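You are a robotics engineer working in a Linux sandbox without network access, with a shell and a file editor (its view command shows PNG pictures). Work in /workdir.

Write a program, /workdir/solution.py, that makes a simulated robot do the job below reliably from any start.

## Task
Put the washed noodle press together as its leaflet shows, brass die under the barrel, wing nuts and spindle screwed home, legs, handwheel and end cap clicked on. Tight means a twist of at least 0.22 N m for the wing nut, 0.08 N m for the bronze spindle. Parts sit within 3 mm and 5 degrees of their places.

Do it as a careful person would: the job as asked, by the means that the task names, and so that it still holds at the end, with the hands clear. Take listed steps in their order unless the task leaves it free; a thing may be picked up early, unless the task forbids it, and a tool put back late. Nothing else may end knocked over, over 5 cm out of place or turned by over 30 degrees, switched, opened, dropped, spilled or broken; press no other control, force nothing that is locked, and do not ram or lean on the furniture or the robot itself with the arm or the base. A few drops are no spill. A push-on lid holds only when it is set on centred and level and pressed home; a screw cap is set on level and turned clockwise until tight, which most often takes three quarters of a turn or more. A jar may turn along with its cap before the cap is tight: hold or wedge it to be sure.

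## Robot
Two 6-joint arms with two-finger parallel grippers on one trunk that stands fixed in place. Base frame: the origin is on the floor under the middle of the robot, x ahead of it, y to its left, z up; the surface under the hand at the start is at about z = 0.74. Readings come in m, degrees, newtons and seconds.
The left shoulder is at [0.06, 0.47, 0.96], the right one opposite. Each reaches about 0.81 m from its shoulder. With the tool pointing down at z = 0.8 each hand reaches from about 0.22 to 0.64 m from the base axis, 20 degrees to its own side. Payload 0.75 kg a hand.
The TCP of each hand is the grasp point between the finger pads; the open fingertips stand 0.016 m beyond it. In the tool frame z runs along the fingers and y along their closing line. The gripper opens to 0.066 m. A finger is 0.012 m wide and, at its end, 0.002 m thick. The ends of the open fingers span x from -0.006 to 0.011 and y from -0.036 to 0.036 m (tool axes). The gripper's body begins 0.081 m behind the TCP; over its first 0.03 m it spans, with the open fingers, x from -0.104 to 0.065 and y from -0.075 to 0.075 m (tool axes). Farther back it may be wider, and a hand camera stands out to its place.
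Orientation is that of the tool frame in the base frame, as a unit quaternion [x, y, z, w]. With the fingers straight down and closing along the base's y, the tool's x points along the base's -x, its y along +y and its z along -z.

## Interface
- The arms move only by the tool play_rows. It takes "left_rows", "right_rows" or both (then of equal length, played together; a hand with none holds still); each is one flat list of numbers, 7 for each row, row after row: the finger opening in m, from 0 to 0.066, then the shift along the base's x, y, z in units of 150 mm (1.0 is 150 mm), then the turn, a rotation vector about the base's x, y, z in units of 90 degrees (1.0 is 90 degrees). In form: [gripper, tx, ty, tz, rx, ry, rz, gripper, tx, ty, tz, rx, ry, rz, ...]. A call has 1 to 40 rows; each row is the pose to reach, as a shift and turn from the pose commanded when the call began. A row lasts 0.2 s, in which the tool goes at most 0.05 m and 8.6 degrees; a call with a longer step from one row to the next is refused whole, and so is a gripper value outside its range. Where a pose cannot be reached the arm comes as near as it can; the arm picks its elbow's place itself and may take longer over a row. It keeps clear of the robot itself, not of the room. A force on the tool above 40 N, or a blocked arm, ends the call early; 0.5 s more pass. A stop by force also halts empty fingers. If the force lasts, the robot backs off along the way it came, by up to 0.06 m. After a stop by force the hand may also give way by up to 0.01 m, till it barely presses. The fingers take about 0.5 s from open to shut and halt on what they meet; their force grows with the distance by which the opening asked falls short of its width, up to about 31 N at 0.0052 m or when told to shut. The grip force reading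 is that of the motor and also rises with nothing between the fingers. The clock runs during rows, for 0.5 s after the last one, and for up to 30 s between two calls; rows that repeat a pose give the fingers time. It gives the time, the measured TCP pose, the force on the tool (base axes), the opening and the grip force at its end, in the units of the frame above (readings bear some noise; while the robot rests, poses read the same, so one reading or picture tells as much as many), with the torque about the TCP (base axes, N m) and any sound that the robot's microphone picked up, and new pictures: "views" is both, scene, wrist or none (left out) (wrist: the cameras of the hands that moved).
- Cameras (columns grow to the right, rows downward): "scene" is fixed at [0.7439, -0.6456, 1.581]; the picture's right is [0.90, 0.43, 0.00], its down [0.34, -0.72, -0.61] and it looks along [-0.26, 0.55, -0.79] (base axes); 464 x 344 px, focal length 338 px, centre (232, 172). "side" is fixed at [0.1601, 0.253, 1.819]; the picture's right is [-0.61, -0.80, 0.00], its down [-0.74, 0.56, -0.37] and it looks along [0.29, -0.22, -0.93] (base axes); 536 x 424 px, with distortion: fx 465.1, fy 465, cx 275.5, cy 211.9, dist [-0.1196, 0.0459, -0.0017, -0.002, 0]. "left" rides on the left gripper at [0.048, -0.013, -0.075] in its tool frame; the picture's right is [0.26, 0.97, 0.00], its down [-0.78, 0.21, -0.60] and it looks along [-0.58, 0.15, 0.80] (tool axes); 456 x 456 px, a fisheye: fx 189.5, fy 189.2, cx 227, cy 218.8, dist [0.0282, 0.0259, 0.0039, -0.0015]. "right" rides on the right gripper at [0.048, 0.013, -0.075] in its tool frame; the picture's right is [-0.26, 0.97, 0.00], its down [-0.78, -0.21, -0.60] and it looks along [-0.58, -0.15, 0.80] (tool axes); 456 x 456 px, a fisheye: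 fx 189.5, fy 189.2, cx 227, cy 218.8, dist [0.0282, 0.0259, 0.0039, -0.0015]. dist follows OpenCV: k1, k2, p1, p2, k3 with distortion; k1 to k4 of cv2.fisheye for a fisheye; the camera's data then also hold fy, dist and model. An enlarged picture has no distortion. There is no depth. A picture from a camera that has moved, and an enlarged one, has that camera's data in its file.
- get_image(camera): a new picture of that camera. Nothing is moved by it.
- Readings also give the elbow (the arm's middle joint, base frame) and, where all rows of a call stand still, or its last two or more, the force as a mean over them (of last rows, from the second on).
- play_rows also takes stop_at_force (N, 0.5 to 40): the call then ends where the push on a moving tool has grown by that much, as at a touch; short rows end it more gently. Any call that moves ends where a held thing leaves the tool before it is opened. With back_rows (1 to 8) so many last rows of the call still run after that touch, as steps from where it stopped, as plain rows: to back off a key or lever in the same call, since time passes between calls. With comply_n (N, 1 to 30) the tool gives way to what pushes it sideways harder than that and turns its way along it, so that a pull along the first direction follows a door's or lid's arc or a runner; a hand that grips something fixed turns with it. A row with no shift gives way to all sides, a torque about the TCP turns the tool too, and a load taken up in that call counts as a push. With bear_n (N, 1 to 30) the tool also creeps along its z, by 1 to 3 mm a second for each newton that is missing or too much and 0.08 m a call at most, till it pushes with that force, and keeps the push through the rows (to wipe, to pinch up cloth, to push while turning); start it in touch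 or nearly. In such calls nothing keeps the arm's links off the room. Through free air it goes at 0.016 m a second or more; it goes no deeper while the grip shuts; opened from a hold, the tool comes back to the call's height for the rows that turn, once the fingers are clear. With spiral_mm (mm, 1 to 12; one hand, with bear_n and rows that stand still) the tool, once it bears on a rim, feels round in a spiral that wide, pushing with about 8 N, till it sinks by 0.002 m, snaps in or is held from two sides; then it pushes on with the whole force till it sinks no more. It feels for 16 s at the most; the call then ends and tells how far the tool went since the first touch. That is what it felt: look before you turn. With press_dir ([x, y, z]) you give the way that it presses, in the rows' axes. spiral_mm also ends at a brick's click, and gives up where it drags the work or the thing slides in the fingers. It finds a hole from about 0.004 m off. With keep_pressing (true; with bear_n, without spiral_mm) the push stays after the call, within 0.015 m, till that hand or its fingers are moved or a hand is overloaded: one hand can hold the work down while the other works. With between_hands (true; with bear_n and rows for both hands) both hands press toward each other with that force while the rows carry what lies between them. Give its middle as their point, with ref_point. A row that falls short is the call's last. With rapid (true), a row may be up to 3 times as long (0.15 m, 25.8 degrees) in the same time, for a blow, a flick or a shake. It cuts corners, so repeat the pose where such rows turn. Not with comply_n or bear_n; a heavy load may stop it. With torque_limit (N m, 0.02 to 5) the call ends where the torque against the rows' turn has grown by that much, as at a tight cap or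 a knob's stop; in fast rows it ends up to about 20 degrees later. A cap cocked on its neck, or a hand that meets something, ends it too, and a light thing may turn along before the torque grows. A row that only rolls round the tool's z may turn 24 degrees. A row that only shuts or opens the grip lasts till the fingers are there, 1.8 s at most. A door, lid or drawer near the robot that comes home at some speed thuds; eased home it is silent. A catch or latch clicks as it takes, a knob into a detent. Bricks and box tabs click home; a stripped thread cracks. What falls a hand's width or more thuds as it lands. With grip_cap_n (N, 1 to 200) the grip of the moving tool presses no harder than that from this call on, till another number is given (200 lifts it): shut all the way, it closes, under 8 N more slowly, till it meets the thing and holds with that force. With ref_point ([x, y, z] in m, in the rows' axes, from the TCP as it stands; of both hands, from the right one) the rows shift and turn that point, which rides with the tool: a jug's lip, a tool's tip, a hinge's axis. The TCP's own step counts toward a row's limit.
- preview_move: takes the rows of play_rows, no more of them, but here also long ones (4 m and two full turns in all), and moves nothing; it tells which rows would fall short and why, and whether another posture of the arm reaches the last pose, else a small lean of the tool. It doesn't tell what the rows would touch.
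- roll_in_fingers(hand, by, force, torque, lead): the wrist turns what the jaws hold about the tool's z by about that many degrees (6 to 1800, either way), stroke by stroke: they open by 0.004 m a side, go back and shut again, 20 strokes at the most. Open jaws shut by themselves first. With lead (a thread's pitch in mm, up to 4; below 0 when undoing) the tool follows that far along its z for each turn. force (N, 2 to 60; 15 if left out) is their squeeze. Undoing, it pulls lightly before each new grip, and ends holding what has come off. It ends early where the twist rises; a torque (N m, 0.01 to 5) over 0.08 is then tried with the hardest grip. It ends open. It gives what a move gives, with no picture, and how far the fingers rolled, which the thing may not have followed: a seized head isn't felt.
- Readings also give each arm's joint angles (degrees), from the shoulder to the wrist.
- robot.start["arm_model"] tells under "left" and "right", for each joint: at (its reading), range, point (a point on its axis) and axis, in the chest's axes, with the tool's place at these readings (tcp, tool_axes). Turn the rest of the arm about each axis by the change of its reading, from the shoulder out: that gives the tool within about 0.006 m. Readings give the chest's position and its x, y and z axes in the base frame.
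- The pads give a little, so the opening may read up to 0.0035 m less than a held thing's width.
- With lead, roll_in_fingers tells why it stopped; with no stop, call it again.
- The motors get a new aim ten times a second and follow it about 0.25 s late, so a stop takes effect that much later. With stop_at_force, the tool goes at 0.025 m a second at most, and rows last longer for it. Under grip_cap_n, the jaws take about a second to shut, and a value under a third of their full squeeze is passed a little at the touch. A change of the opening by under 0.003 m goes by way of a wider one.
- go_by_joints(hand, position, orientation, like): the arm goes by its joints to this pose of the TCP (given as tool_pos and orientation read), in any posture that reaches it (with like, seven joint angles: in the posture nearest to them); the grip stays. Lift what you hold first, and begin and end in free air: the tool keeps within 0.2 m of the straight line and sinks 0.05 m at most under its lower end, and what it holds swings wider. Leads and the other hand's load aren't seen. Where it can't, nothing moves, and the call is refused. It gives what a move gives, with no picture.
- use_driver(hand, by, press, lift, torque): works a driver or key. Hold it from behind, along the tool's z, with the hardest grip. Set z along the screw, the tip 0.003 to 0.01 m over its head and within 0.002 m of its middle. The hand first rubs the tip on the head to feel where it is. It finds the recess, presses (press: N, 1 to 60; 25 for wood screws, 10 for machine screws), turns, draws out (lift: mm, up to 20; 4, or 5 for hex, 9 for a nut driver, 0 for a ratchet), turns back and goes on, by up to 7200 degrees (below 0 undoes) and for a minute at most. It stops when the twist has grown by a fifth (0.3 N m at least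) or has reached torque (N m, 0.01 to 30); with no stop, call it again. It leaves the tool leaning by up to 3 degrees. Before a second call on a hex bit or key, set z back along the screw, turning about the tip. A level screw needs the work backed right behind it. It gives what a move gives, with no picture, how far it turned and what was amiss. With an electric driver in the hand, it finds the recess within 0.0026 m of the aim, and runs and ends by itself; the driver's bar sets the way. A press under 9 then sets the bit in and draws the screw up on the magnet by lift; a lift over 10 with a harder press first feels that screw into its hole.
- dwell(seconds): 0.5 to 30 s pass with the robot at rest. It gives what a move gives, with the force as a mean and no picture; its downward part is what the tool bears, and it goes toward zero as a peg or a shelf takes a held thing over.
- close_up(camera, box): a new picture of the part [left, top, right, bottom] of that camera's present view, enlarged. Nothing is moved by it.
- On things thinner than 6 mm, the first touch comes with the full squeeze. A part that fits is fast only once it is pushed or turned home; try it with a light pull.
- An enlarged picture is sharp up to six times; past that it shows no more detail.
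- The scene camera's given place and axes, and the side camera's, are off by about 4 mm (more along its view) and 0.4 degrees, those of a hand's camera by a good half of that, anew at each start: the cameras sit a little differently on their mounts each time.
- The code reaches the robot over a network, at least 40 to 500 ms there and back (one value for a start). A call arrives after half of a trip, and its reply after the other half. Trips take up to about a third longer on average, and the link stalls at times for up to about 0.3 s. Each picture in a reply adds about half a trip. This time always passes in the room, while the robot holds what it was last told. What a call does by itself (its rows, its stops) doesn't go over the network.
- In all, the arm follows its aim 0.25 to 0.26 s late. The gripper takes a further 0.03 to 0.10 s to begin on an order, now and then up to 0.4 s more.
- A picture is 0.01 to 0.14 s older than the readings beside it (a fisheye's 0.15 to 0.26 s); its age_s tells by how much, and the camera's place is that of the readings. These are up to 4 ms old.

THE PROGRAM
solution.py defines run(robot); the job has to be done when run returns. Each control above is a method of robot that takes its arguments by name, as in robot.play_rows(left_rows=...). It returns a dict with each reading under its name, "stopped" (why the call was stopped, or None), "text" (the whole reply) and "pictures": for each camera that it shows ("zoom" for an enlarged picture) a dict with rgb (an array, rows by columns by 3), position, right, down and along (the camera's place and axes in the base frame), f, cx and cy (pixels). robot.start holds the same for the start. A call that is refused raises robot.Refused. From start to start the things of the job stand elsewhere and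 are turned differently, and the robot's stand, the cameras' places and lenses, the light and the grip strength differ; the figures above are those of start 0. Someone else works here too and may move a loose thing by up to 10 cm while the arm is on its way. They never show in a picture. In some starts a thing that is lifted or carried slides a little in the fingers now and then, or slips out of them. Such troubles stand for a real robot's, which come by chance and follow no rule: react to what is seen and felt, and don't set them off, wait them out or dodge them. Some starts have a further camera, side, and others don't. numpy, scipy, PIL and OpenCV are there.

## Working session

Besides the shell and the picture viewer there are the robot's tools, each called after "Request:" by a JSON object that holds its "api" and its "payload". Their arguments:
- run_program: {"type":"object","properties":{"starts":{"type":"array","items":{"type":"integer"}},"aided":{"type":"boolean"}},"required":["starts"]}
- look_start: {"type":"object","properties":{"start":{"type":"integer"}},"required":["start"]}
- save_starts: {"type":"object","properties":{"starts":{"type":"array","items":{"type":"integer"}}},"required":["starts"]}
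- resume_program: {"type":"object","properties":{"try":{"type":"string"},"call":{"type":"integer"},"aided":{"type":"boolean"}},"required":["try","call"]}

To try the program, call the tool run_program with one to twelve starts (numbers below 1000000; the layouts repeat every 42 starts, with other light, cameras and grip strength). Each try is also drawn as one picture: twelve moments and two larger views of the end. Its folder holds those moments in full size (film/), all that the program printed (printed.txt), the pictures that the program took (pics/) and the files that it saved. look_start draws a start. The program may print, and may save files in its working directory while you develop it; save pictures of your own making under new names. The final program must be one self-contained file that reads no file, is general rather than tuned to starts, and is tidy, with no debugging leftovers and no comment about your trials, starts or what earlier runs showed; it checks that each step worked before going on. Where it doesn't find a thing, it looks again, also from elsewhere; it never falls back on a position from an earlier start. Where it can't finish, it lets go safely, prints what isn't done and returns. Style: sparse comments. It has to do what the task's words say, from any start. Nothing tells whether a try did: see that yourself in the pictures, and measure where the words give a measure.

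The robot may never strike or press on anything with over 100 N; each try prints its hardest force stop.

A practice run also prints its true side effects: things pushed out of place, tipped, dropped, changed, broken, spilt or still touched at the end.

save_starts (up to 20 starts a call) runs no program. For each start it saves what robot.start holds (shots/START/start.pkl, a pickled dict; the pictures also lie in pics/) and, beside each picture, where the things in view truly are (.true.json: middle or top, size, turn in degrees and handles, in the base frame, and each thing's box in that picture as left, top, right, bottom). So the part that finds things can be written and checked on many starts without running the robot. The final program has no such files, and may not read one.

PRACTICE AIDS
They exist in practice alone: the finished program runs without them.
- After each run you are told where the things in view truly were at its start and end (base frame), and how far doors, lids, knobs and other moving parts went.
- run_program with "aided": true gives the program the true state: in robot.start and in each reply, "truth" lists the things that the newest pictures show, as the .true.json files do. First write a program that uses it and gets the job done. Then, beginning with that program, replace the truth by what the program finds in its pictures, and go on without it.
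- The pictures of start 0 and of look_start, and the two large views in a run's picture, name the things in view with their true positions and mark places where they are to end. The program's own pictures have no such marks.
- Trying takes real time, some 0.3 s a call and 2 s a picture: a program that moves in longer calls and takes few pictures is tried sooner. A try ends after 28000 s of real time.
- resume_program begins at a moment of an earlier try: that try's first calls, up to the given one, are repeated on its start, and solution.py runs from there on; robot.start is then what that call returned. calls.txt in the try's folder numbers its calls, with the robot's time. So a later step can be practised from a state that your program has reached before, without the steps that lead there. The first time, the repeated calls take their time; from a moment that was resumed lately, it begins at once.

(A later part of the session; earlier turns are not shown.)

```bash
cd /workdir; sed -n 290,372p src/g_work.py; cat src/i_job.py
```

```text
            DEV.note("at grasp", gap(aim, arm.read) / UNITS)  # dev
            if norm(gap(aim, arm.read)[:3]) < 2 * MM:
                break
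        if grasp.force:
            arm.grip(min(grasp.opening, grasp.width + 5 * MM), 0.0, force=grasp.force)
            plan.gripped = arm.width
            DEV.note("width", arm.width / MM, arm.reading("gripper_force"))  # dev
            if not max(grasp.width - 4.5 * MM, 1 * MM) < arm.width < grasp.width + 3 * MM:
                arm.grip(grasp.opening)
                self.withdraw(arm, thing)
                self.lose(thing)
                raise Setback("the fingers missed it")
        return aim

    def drag(self, plan):
        arm, thing, tool = plan.arm, plan.thing, plan.source @ plan.grasp.pose
        aim = self.reach_for(plan)
        pull = gap(tool, plan.goal @ plan.grasp.pose)
        try:
            bearing = -UP * 7 * (not plan.grasp.force)
            arm.push(arm.angles, [bearing * k / 4 for k in range(1, 5)])
            DEV.note("bearing", gap(aim, arm.read) / UNITS, arm.reading("ft_force"))  # dev
            arm.line(nudged(arm.read, pull), pace=4 * MM, learn=False, force=bearing)
            DEV.note("pulled", gap(nudged(aim, pull), arm.read) / UNITS, arm.reading("ft_force"))  # dev
            thing.pose = nudged(thing.pose, pull, tool[:3, 3])
            arm.grip(plan.grasp.opening)
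            self.withdraw(arm, thing)
        finally:
            self.lose(thing)

    def take(self, plan):
        arm, grasp, thing = plan.arm, plan.grasp, plan.thing
        aim = self.reach_for(plan)
        miss, closing, stood = plan.source[:3, :3].T @ gap(aim, arm.read)[:3], grasp.pose[:3, 1], thing.pose
        plan.taken = inv(shifted(grasp.pose, miss - closing * (miss @ closing)))
        thing.pose, thing.quality, thing.refuted = plan.taken, 0.0, []
        self.scene.things.remove(thing)
        arm.held, self.carry = thing, plan
        with contextlib.suppress(Stopped):
            arm.lift(free_height(self.scene, arm, np.arange(0.03, 0.081, 0.005)))
        DEV.note("load", arm.load, arm.overload(arm.angles, thing), (arm.read - aim)[2, 3] / MM)  # dev
        self.check_hold()
        if arm.read[2, 3] < aim[2, 3] + 0.012 and arm.overload(arm.angles, thing) > -1:
            arm.strength -= 0.5
            arm.line(aim, learn=False)
            plan.goal = stood
            self.let_go(plan)
            raise Setback("it is too heavy to be lifted so far out")
        views, tool = arm.views((apply(arm.true_of(arm.read) @ thing.pose, thing.shape.middle), thing.shape.radius + 0.02))
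        self.feel(arm, views, tool, 2.0, True)

    def check_hold(self):
        if self.carry and self.carry.arm.width < 0.5 * self.carry.gripped:
            self.lose(self.carry.thing)
            raise Setback("it has slipped out of the fingers")

    def feel(self, arm, views, tool, doubt, free):
        """Measures how the held thing lies in the hand; tells whether it was seen. Hanging free, it may have slid down."""
        self.check_hold()
        held, covers = arm.held, self.scene.covers()
        turn = np.kron(np.eye(2), tool[:3, :3])

        def fit_from(T, doubt):
            spread = turn @ spread_of([doubt, 0.4 * doubt, doubt], [0.5 * doubt, 1.5 * doubt, 0.5 * doubt])
            spread = moved_pivot(spread, tool[:3, 3], apply(T, held.shape.middle))
            if held.kind.period:
                spread = np.c_[spread, np.r_[0, 0, 0, T[:3, 2]] * doubt * (0.7 if held.kind.large else 3) * DEG]
            return fit_body(views, held.shape, T, spread, covers, most=50)

        def pinched(T):
            pads = (apply(inv(T) @ tool, PAD + [0, side * arm.width / 2, 0]) for side in (-1, 1))
            return all(held.shape.distance(P).min() < 3 * MM for P in pads)

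        T = tool @ held.pose
        fit = fit_from(T, doubt)
        blurred = fit.quality < max(0.52, held.quality - 0.12)
        if blurred and free:
            first = tool @ self.carry.taken
            starts = [nudged(first, np.r_[-slide * first[:3, 2], pitch * DEG * tool[:3, 1]], tool[:3, 3])
                      for slide in np.arange(0, 0.036, 7 * MM) for pitch in (0, -9, 9)]
            others = [fit_from(start, 2.5) for start in starts if pinched(start)]
            others = [f for f in others if pinched(f.pose) and f.count > 0.6 * fit.count and f.quality > fit.quality + 0.07]
            DEV.note("sought", fit.quality, len(others))  # dev


# ---------------------------------------------------------------- the job

class Job(Screwing):
    """The leaflet's steps."""

    def __init__(self, robot):
        super().__init__(robot)
        self.todo, self.shut_in = [], []

    def seats(self):
        def at(x, y, z):
            return self.base.pose @ frame(np.array([x, y + AXIS_Y, z]) * MM)

        def far_first(poses):
            return sorted(poses, key=lambda T: -min(norm(T[:3, 3] - arm.shoulder) for arm in self.arms))

        return [
            *(Seat("leg", T, [16], "base", click=True) for T in far_first(at(x, y, 16) for x, y in PEGS)),
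            Seat("dish", at(0, 0, 16), [4], "base"),
            Seat("table", at(0, 0, 76), [11], "base", force=6),
            Seat("seal", at(0, 0, 84), [10], "table"),
            Seat("brass die", at(0, 0, 84), [10], "table"),
            Seat("barrel", at(0, 0, 89), [5], "table", clear=13),
            Seat("piston", at(0, 0, 102), [57], "barrel"),
            Seat("lid", at(0, 0, 152), [26, 7], "piston"),
            Seat("yoke", at(0, 0, 184), [26], "table"),
            *(Seat("wing nut", T, [4.5], "table", any_way_round=True) for T in far_first(at(x, 0, 205.5) for x in (-POST_X, POST_X))),
            Seat("spindle", at(0, 0, 197.3), [4.5], "yoke"),
            Seat("handwheel", at(0, 0, 230), [29], "spindle", click=True),
            Seat("end cap", at(0, 0, 247), [12], "spindle", click=True),
            Seat("black die", at(-RING_X, RING_Y - AXIS_Y, 16), [5], "base"),
            Seat("white die", at(RING_X, RING_Y - AXIS_Y, 16), [5], "base"),
        ]

    def look_ahead(self):
        """Notes the parts that the growing press will shut in, and brings forward a die whose ring it will."""
        built, used = [], []
        for seat in list(self.todo):
            placed = Thing(KINDS[seat.name], seat.pose)
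            thing = next((t for t in self.loose(seat.name) if t not in used), None)
            if thing and len(built) > 5:
                with self.scene.changed(gone=used):
                    free = ease(self.scene, self.arms, thing)
                with self.scene.changed(built, used):
                    if ease(self.scene, self.arms, thing) > free + 25:
                        self.shut_in.append((thing, list(built)))
                    if seat.host == "base" and not np.isfinite(ease(self.scene, self.arms, placed)):
                        print(f"The press will bar the way to the ring of the {seat.name}, so that die goes in first.")
                        self.todo.remove(seat)
                        self.todo.insert(0, seat)
            built.append(placed)
            used.append(thing)
        DEV.note("shut in", [t.name for t, _ in self.shut_in], [s.name for s in self.todo[:3]])  # dev

    def move_aside(self, thing, rests):
        """Moves a part to the first of these places on the bench that it gets to in one go; tells whether it did."""
        for seat in (Seat(thing.name, T) for T in rests):
            plan = plan_move(self.scene, self.arms, thing, seat)
            if plan.cost < 35 and not plan.resting:
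                seat.meant = thing
                self.complete(seat)
                return True
        return False

    def make_way(self):
        """Moves parts that would get shut in to where they can be taken later."""
        for thing, built in list(self.shut_in):
            if thing.fitted or not np.isfinite(ease(self.scene, self.arms, thing)):
                continue
            with self.scene.changed(built, [thing]):
                rests = sorted(((ease(self.scene, self.arms, Thing(thing.kind, T)), T) for T in rests_for(self.scene, thing)), key=lambda r: r[0])
            if self.move_aside(thing, [T for cost, T in rests[:6] if np.isfinite(cost)]):
                self.shut_in.remove((thing, built))

    def unblock(self, seat):
        """Moves aside the loose parts that keep the hands from a seat or from its part; tells whether it did."""
        def works(gone, added=()):
            with self.scene.changed(added, gone):
                return np.isfinite(plan_move(self.scene, self.arms, thing, seat).cost)

        def apart(other):
            return min(norm((other.pose - T)[:2, 3]) for T in (thing.pose, seat.pose))

        moved = False
        for thing in self.loose(seat.name):
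            bars = [t for t in self.scene.things if t.name in PINCHES and not t.fitted and t is not thing and apart(t) < 0.24]
            if not bars or not works(bars):
                continue
            for other in sorted(bars, key=apart, reverse=True):
                if len(bars) > 1 and works([t for t in bars if t is not other]):
                    bars.remove(other)
            for other in bars:
                with self.scene.changed(gone=[other]):
                    rests = [Thing(other.kind, T) for T in rests_for(self.scene, other)]
                moved |= self.move_aside(other, (t.pose for t in sorted(rests, key=apart, reverse=True) if works(bars, [t])))
            if moved:
                break
        return moved

    def complete(self, seat):
        """Works at a seat until its part is in place; after a setback it goes on from how things then stand."""
        upset, stuck, patience, self.scene.daring = False, 0, 16, 0.0
        while patience > 0:
            patience -= 1
            try:
                if upset:
                    upset = False
                    self.regain()
                    if stuck == 2 and seat.host and not (self.carry or self.lost or seat.part):
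                        stuck = 0 if self.unblock(seat) else 3
                if not seat.part:
                    self.advance(seat)
                if seat.part and seat.host and seat.name in THREADS:
                    self.screw_home(seat)
                if seat.part:
                    return
            except (Setback, np.linalg.LinAlgError) as trouble:
                print(f"{seat.name}: {trouble}")
                DEV.trouble(trouble)  # dev
                upset, patience = True, patience - 4 * isinstance(trouble, Missing)
                if isinstance(trouble, Stuck):
                    stuck += 1
                    self.scene.daring = min(self.scene.daring + 1.5 * MM, 3 * MM)
        raise Setback(f"the {seat.name} could not be put in place")

    def assemble(self):
        self.survey()
        self.todo = self.seats()
        self.look_ahead()
        self.work()

    def work(self):
        while self.todo:
            DEV.step(self)  # dev
            if self.scene.named("table") == self.loose("table"):
                self.make_way()
            self.complete(self.todo[0])
            self.todo.pop(0)

    def stand_down(self):
        """Sets down what is still held and takes both hands away."""
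        for _ in range(3):
            try:
                if self.todo:
                    self.regain()
                if self.carry:
                    self.carry.tries = 2
                    self.set_down(Seat(self.carry.thing.name, self.carry.goal))
                for arm in self.arms:
                    self.park(arm)
                return
            except Setback as trouble:
                print(f"while standing down: {trouble}")
                self.scene.daring = 3 * MM
        if self.carry:
            arm = self.carry.arm
            with contextlib.suppress(Setback):
                arm.line(shifted(arm.read, UP * (BENCH - (arm.read @ arm.held.pose)[2, 3])), learn=False, stop_at_force=15)
            with contextlib.suppress(Setback):
                self.let_go(self.carry)


def run(robot):
    job = Job(robot)
    try:
        job.assemble()
        print("The press is assembled.")
    except Setback as trouble:
        print(f"Stopped: {trouble}. Not done: {', '.join(seat.name for seat in job.todo) or 'everything'}.")
    job.stand_down()
```

```bash
cd /workdir; cat src/b_parts.py; cat src/h_screw.py
```

```text
PEGS = [(80 * a, 36 * b) for a in (-1, 1) for b in (-1, 1)]
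AXIS_Y, POST_X, RING_X, RING_Y = 30, 58, 40, -55


def make_shapes():
    base = Shape().slab(0, 16, 105, 85, rims="").slab(0.6, 15.9, 104.4, 84.4, 2, rims="b")
    for s in (-1, 1):
        base.line((-102, s * 84.4, 15.7), (102, s * 84.4, 15.7)).line((s * 104.4, -82, 15.7), (s * 104.4, 82, 15.7))
        base.round(16, 21, 26.45, bore=22.8, at=(s * RING_X, RING_Y))
    base.solids = base.solids[2:] + [(np.zeros(2), 0.001, 0.0156, np.array([0.1043, 0.0843]), True, np.zeros((0, 3)))]
    base.round(16, 20.1, 37.75, bore=34.5, at=(0, AXIS_Y))
    for x, y in PEGS:
        base.round(16, 30.4, 4.95, at=(x, y + AXIS_Y)).round(30.4, 32, 4.95, 3.6, at=(x, y + AXIS_Y), rims="t")

    table = Shape().slab(0, 8, 95, 50, 8, [(x, y, 5.55) for x, y in PEGS] + [(0, 0, 17.9)]).round(8, 18, 25.15, bore=22.85)
    nut = Shape().round(0.65, 10.4, 9, bore=4.35, bores="").round(10.4, 11, 9, 8.35, 4.35, rims="t", bores="t", flank=False)
    nut.round(0, 0.65, 8.35, rims="", flank=False).paddle(7.05, 19, 2.4, 19.25, 2.25, 1.5).paddle(-19, -7.05, 2.4, 19.25, 2.25, 1.5)
    for s in (-1, 1):
        at = (s * POST_X, 0)
        table.round(8, 108, 6.45, at=at).round(108, 132.8, 3.95, at=at).round(132.8, 134, 3.95, 2.8, at=at, rims="t")

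    return {
        "base": base,
        "leg": Shape().round(0.3, 60.1, 10.97).round(60.1, 69.5, 4.95).round(69.5, 71.5, 4.95, 2.95, rims="t").arc(16.9, 10.97),
        "dish": Shape().round(0, 9, 32.5, 35.6, 30.5, rims="b", bores="").round(9, 18, 35.6, 38.8, 33.5, rims="", bores="")
        .round(18, 27.6, 38.8, 42, 36.6, rims="t", bores="").round(0, 3, 31, rims="", flank=False).arc(3.2, 30.3),
        "table": table,
        "seal": Shape().round(0.55, 4.45, 29.4, bore=26.05),
        "stand": Shape().round(0, 10, 28.7, rims="b").round(10, 12.8, 24.3, rims="t", flank=False),
        "die": Shape().round(1, 16.95, 22).round(0, 18, 19, rims="", flank=False),
        "barrel": Shape().round(0.8, 69.2, 29.15, bore=26.4),
        "piston": Shape().round(1.2, 14.8, 25.45).round(14.8, 74.2, 8.95).round(74.2, 76, 7.5, rims="", flank=False),
        "lid": Shape().round(7, 16.1, 29.05, bore=9.6).round(0.8, 7, 25, bore=9.6, rims="b", bores="b"),
        "yoke": Shape().slab(0, 14, 75, 18, 11, [(-POST_X, 0, 4.4), (POST_X, 0, 4.4), (0, 0, 6.45)], spacing=2),
        "nut": nut,
        "spindle": Shape().round(0, 34, 5.85).round(34, 48, 14.8).round(48, 75.5, 4.95).round(75.5, 77, 3.8, rims="", flank=False),
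        "wheel": Shape().round(0, 10.2, 41.45, bore=32.7).round(0, 17.2, 13.7, bore=5.3),
        "cap": Shape().round(0.8, 15.8, 10.92).round(15.8, 19.7, 10.92, 6.85, rims="t"),
        "holder": Shape().slab(0, 5, 25, 25).round(5, 25, 12, bore=7),
    }


SHAPES = make_shapes()


# ---------------------------------------------------------------- arm kinematics

UPPER_ARM, FOREARM, WRIST = 0.3059, 0.3, 0.1998
TOOL_AXES = np.array([[0, 0, 1.0], [0, 1, 0], [-1, 0, 0]])
DOWN = np.diag([-1.0, 1, -1])


def about(axis, angle):
    """Turns about one axis, for any array of angles."""
    angle = np.asarray(angle, float)
    R = np.zeros(angle.shape + (3, 3))
    i, j = (axis + 1) % 3, (axis + 2) % 3
    R[..., axis, axis] = 1
    R[..., i, i] = R[..., j, j] = np.cos(angle)
    R[..., j, i] = np.sin(angle)
    R[..., i, j] = -np.sin(angle)
    return R


def tool_turn(azimuth, tilt, roll=0.0):
    """The tool pointing down, then leaning so that the fingers point out along azimuth."""
    return about(2, azimuth) @ about(1, -np.asarray(tilt)) @ DOWN @ about(2, roll)


def joints_for(shoulder, T):
    """Waist, shoulder, elbow, forearm roll, wrist bend and wrist roll for any array of tool poses."""
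    w = T[..., :3, 3] - WRIST * T[..., :3, 2] - shoulder
    d = np.linalg.norm(w, axis=-1)
    waist = np.arctan2(w[..., 1], w[..., 0])
    lift = np.arccos(np.clip((UPPER_ARM ** 2 + d * d - FOREARM ** 2) / (2 * UPPER_ARM * d), -1, 1))
    elbow = np.arccos(np.clip((d * d - UPPER_ARM ** 2 - FOREARM ** 2) / (2 * UPPER_ARM * FOREARM), -1, 1))
    pitch = -np.arcsin(w[..., 2] / d) - lift
    M = np.swapaxes(about(2, waist) @ about(1, pitch + elbow), -1, -2) @ T[..., :3, :3] @ TOOL_AXES.T
    bend = np.arccos(np.clip(M[..., 0, 0], -1, 1))
    return np.stack([waist, pitch, elbow, np.arctan2(M[..., 1, 0], -M[..., 2, 0]), bend,
                     np.arctan2(M[..., 0, 1], M[..., 0, 2])], -1)


def forward(shoulder, q):
    """The tool pose, and each joint's point and axis, for any array of joint angles."""
    R, p, points, axes = np.eye(3), np.zeros(q.shape[:-1] + (3,)) + shoulder, [], []
    for j, (axis, length) in enumerate(zip((2, 1, 1, 0, 1, 0), (0, UPPER_ARM, FOREARM, 0, 0, WRIST))):
        R = R @ about(axis, q[..., j])
        points.append(p)
        axes.append(R[..., axis])
        p = p + length * R[..., 0]
    T = np.zeros(q.shape[:-1] + (4, 4))
    T[..., :3, :3], T[..., :3, 3], T[..., 3, 3] = R @ TOOL_AXES, p, 1
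    return T, np.array(points), np.array(axes)


def reach_margin(q):
    """How far joint angles lie inside the arm's limits, in metres at the wrist (a degree counts as 3 mm)."""
    stretch = np.sqrt(UPPER_ARM ** 2 + FOREARM ** 2 + 2 * UPPER_ARM * FOREARM * np.cos(np.maximum(q[..., 2], 0)))
    q = q / DEG
    turns = np.min([-9.8 - q[..., 1], (q[..., 4] - 8) / 2, 124 - q[..., 4], 110 - np.abs(q[..., 3]),
                    172 - np.abs(q[..., 5]), 160 - q[..., 2]], 0)
    return np.minimum(0.603 - stretch, turns * 3 * MM)


# ---------------------------------------------------------------- the gripper's shape

FINGER = [(16, -2, 7, 2.5), (0, -7.7, 10.4, 10), (-16, -13.5, 14, 17), (-35, -20, 18, 24), (-58, -26, 24, 26)]
PAD = np.array([(x, 0, z) for x in (-3, 2.5, 8) for z in (-4, 3, 9, 15)]) * MM
FINGER_OUTLINE = [((-1.9, 0, 16.4), (-25.7, 6.6, -50)), ((6.9, 3.9, 17.2), (18, 24.6, -35)), ((0, 0, 16.4), (5.5, 0, 16.3))]
BODY = [((-14, 26), (-75, 75), (-100, -81)), ((-22, 26), (-72, 72), (-120, -100)), ((-34, 22), (-28, 28), (-145, -95)),
        ((-104, -56), (-22, 22), (-140, -84)), ((-60, -30), (-11, 11), (-138, -110)), ((-30, 30), (-32, 32), (-225, -145))]
CAMERA_BOX = {"left": ((34, 66), (-30, 4), (-104, -76)), "right": ((34, 66), (-4, 30), (-104, -76))}


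def boxes(rows):
    shape = Shape()
    for (x0, x1), (y0, y1), (z0, z1) in rows:
        shape.slab(z0, z1, (x1 - x0) / 2, (y1 - y0) / 2, at=((x0 + x1) / 2, (y0 + y1) / 2), rims="")
    return shape


def finger_at(z):
    table = np.array(FINGER[::-1], float)
    return [np.interp(z, table[:, 0], table[:, k]) for k in (1, 2, 3)]


def finger_shape(side):
    cuts = [16, 11, 6, 0, -7, -15, -25, -36, -48, -62, -81]
    rows = []
    for z1, z0 in zip(cuts, cuts[1:]):
        x0, x1, thick = finger_at(max((z0 + z1) / 2, -58))
        rows.append(((x0, x1), sorted((0, side * thick)), (z0, z1)))
    return boxes(rows)


FINGER_SHAPES = {side: finger_shape(side) for side in (-1, 1)}
BODY_SHAPE = boxes(BODY)


def hand_bodies(T, width, grow):
    fingers = [(shape, T @ frame((0, side * width / 2, 0)), grow) for side, shape in FINGER_SHAPES.items()]
    return fingers + [(BODY_SHAPE, T, grow)]


LIMB = Shape().round(-40, 340, 52, rims="", flank=False)


def arm_bodies(shoulder, q):
    T, points, _ = forward(shoulder, q)
    bodies = hand_bodies(T, 0.066, 0.02)
    for a, b in ((points[1], points[2]), (points[2], points[3]), (points[1], points[1] - UP * 0.3 + 1e-3)):
        turn = unit(np.cross(UP, b - a)) * np.arccos(unit(b - a)[2])
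        bodies.append((LIMB, frame(a, rot(turn)), 0.01))
    return bodies


def skin(rows, spacing):
    """Points on the faces of boxes given in mm."""
    points = []
    for box in rows:
        axes = [np.linspace(lo, hi, int((hi - lo) / spacing) + 2) for lo, hi in box]
        block = np.stack(np.meshgrid(*axes, indexing="ij"), -1)
        inner = np.zeros(block.shape[:3], bool)
        inner[1:-1, 1:-1, 1:-1] = True
        points.append(block[~inner])
    return np.vstack(points) * MM


def finger_skin():
    points = []
    for z in np.r_[16, 12, 7, np.arange(0, -81, -8)]:
        x0, x1, thick = finger_at(z)
        points += [(x, y, z) for x in np.linspace(x0, x1, int((x1 - x0) / 9) + 2) for y in np.linspace(0, thick, int(thick / 12) + 2)]
    return np.array(points) * MM


FINGER_SKIN = finger_skin()
BODY_SKINS = {hand: skin(BODY + [CAMERA_BOX[hand]], 13) for hand in HANDS}


def hand_skin(hand, width):
    """Points on the hand; how much nearer than the rest each may come to things; and which lie on the pads."""
    finger = FINGER_SKIN + [0, width / 2, 0]
    P = np.vstack([finger, finger * [1, -1, 1], BODY_SKINS[hand]])
    pads = (np.abs(np.abs(P[:, 1]) - width / 2) < 1e-6) & (np.arange(len(P)) < 2 * len(finger))
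    return P, np.interp(P[:, 2], [-0.03, 0.016], [0, 7 * MM]), pads


# ---------------------------------------------------------------- screwing

TURN = 2 * np.pi
# How far a part goes down its thread, the height of the fingertips on it and their opening (mm).
THREADS = {"wing nut": (7.5, 5, 52), "spindle": (15.3, 33, 46)}


class Unseen(Setback):
    """A part is not seen on its thread."""


class Swing:
    """A hand's clockwise stroke about an upright axis: its tilt, and the azimuths from first down to last."""

    def __init__(self, arm, tilt, first, last):
        self.arm, self.tilt, self.first, self.last = arm, tilt, first, last
        self.now = (first + last) / 2

    @property
    def span(self):
        return self.first - self.last


class Screw:
    """A part on its thread."""

    def __init__(self, seat):
        travel, self.tip, opening = THREADS[seat.name]
        self.thing, self.travel, self.opening = seat.part, travel * MM, opening * MM
        self.home = shifted(seat.pose, -self.travel * UP)

    @property
    def height(self):
        return self.thing.pose[2, 3] - self.home[2, 3]

    def tool(self, tilt, azimuth, height=None):
        """The tool's pose on the part. Wings are tall enough to be taken at one level all the way down."""
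        height = 0.0 if self.thing.kind.period else self.height if height is None else height
        return frame(self.home[:3, 3] + UP * height) @ pinch(self.tip, 10, tilt, azimuth)


def best_swing(scene, arms, screw):
    """The longest stroke that is within reach and has room, with no more tilt than is worth it."""
    swings = []
    for arm, tilt in itertools.product(arms, np.arange(0, 71, 2.5) * DEG):
        out = screw.home[:2, 3] - arm.shoulder[:2]
        azimuths = np.arctan2(out[1], out[0]) + np.arange(120, -121, -3) * DEG
        low, high = (np.array([screw.tool(tilt, a, height) for a in azimuths]) for height in (0.0, screw.travel))
        free = np.minimum(arm.margin(low), arm.margin(high)) + scene.daring > 7 * MM
        with scene.changed(gone=[screw.thing]):
            free[free] = scene.room(arm, low[free], screw.opening) > 6 * MM
        for good, run in itertools.groupby(range(len(free)), free.__getitem__):
            run = list(run)
            if good and len(run) > 10:
                swings.append(Swing(arm, tilt, azimuths[run[0]], azimuths[run[-1]]))
    if not swings:
        raise Stuck("no hand can turn it")
    best = max(swings, key=lambda s: min(s.span, 170 * DEG) - 0.7 * s.tilt)
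    spare = max(best.span - 150 * DEG, 0.15 * (best.span - 60 * DEG), 0) / 2
    return Swing(best.arm, best.tilt, best.first - spare, best.last + spare)


def stroke_ends(swing, wings, most):
    """The azimuths of a stroke that takes wings at this yaw by their tips or their hub, and leaves them so for the next."""
    def firm(lead):
        lead = np.abs(wrap(lead, np.pi))
        return (lead < 7 * DEG) | (lead > 58 * DEG)

    lead, steps = swing.first + np.pi / 2 - wings, np.arange(0, swing.span + 1e-6, 2 * DEG)
    skips = steps[firm(lead - steps) & (steps < swing.span - 28 * DEG)]
    skip = skips[0] if len(skips) else 0.0
    turns = steps[(steps <= min(swing.span - skip, most)) & (steps >= 28 * DEG)]
    turn = turns[firm(lead + turns)].max(initial=0) or turns[-1]
    return swing.first - skip, swing.first - skip - turn


class Screwing(Handling):
    """Turns parts with a leaning hand, which swings about the thread's axis."""

    def watch(self, arm, screw, locate=True):
        """Measures the part's height on its thread and the yaw of its wings."""
        thing, winged = screw.thing, bool(screw.thing.kind.period)
        views, tool = arm.views((apply(thing.pose, thing.shape.middle), thing.shape.radius + 0.014), whole=locate)
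        if locate:
            self.locate(arm, views, tool, [t for t in self.scene.things if t.fitted and t is not thing])
        rises = np.array([-1.5, 1.5] if winged else [-6, -3, 0, 3]) * MM
        yaws = np.arange(0, np.pi, 12 * DEG) if winged else [0.0]
        spread, covers = spread_of([0.8, 0.8, 1.5], [0, 0, 6 * winged]), self.scene.covers(thing)
        fits = [fit_body(views[:1], thing.shape, thing.pose @ flat(0, 0, z, yaw), spread, covers) for z in rises for yaw in yaws]
        fit = max(fits, key=lambda f: f.quality)
        DEV.note("watch", fit.quality, fit.count, (fit.pose - screw.home)[:3, 3] / MM, wrap(yaw_of(fit.pose), np.pi) / DEG)  # dev
        DEV.show("watch", views[:1], [(thing.shape, fit.pose)])  # dev
        if fit.quality < 0.28:
            raise Unseen("it is not to be seen on its thread")
        thing.pose = flat(*screw.home[:2, 3], max(fit.pose[2, 3], screw.home[2, 3]), yaw_of(fit.pose))

    def swing_to(self, swing, screw, azimuth, **options):
        arm, count = swing.arm, int(abs(azimuth - swing.now) / (7.5 * DEG)) + 2
        path = [arm.joints(arm.read_of(screw.tool(swing.tilt, a))) for a in np.linspace(swing.now, azimuth, count)[1:]]
        try:
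            arm.follow(path, learn=False, **options)
        finally:
            closing = arm.true_of(arm.read)[:3, 1]
            middle = (swing.now + azimuth) / 2
            swing.now = middle + wrap(np.arctan2(-closing[0], closing[1]) - middle)

    def straddle(self, swing, screw):
        """Sets the open fingers round the part, and learns where the hand truly is along the stroke."""
        arm, swing.now = swing.arm, (swing.first + swing.last) / 2
        aim = screw.tool(swing.tilt, swing.now)
        away = standoff(self.scene, arm, aim, screw.opening, screw.thing)[0]
        arm.opening = screw.opening
        self.travel(arm, shifted(aim, away))
        self.watch(arm, screw)
        aim = screw.tool(swing.tilt, swing.now)
        arm.line(arm.read_of(shifted(aim, 0.8 * away)), arm.read_of(shifted(aim, 3 * MM * UP)))
        self.watch(arm, screw)
        for azimuth in (swing.last, swing.first) if swing.span > 45 * DEG else ():
            self.swing_to(swing, screw, azimuth)
            self.watch(arm, screw)

    def stroke(self, swing, screw, first, last, squeeze, push):
        """Takes hold, turns, lets go and swings back; tells how far the hand turned."""
        arm = swing.arm
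        if abs(first - swing.now) > 1 * DEG:
            self.swing_to(swing, screw, first)
        try:
            arm.grip(0.0, force=squeeze)
            width, before = arm.width, arm.twist  # dev
            if arm.width > 0.012:
                self.swing_to(swing, screw, last, force=-push * UP)
            DEV.note("stroke", (first - swing.now) / DEG, "w", width / MM, arm.width / MM, "twist", before, arm.twist, gap(arm.read_of(screw.tool(swing.tilt, swing.now)), arm.read)[:3] / MM)  # dev
        except Stopped:
            pass
        turn = first - swing.now
        arm.grip(screw.opening)
        self.swing_to(swing, screw, swing.first)
        return turn

    def turn_nut(self, swing, screw):
        """Tight is when the nut stays behind in a stroke with the hardest grip, which carries well over 0.22 N m."""
        nut, turned, idle, near = screw.thing, 0.0, 0, False
        for count in range(120):
            wings, near = yaw_of(nut.pose), near or screw.height < 1.8 * MM
            ends = stroke_ends(swing, wings, 64 * DEG if near else np.pi)
            turn = self.stroke(swing, screw, *ends, 200 if near else 20, 3.0 * (turned < TURN))
            self.watch(swing.arm, screw, count % 6 == 5)
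            gain = wrap(wings - yaw_of(nut.pose) - turn / 2, np.pi) + turn / 2
            turned += gain
            DEV.note("gain", gain / DEG, turned / TURN, near)  # dev
            idle = idle + 1 if abs(gain) < 12 * DEG and turn > 27 * DEG else 0
            if idle > 1 and not near:
                idle, near = 0, True
            if idle > 1 and screw.height < 2.8 * MM:
                return True
            if idle > 5 or turned > 4 * TURN and screw.height > screw.travel - 0.5 * MM:
                break
        return False

    def turn_spindle(self, swing, screw):
        """Tight is when it sinks no more and the fingers slide on its knob, which takes well over 0.08 N m."""
        turned, idle = 0.0, 0
        while turned < 12 * TURN and idle < 5:
            height = screw.height
            for _ in range(int(TURN / swing.span / 2) + 1):
                turned += self.stroke(swing, screw, swing.first, swing.last, 15 + 4 * idle, 3.0 * (height > screw.travel - 2 * MM))
            self.watch(swing.arm, screw)
            DEV.note("turned", turned / TURN, idle)  # dev
            idle = idle + 1 if screw.height > height - 0.7 * MM else 0
            if idle and height < 2 * MM:
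                return True
        return False

    def screw_home(self, seat):
        screw = Screw(seat)
        swing = best_swing(self.scene, self.arms, screw)
        DEV.note("SWING", swing.arm.hand, swing.tilt / DEG, swing.span / DEG)  # dev
        try:
            self.straddle(swing, screw)
        except Unseen:
            self.regain()
            if self.strayed(screw.thing):
                seat.part = None
            raise
        tight = (self.turn_nut if screw.thing.kind.period else self.turn_spindle)(swing, screw)
        self.withdraw(swing.arm, screw.thing)
        if not tight:
            if screw.height > screw.travel - 1.5 * MM:
                screw.thing.fitted, seat.part = False, None
            raise Setback("it does not get tight")
```

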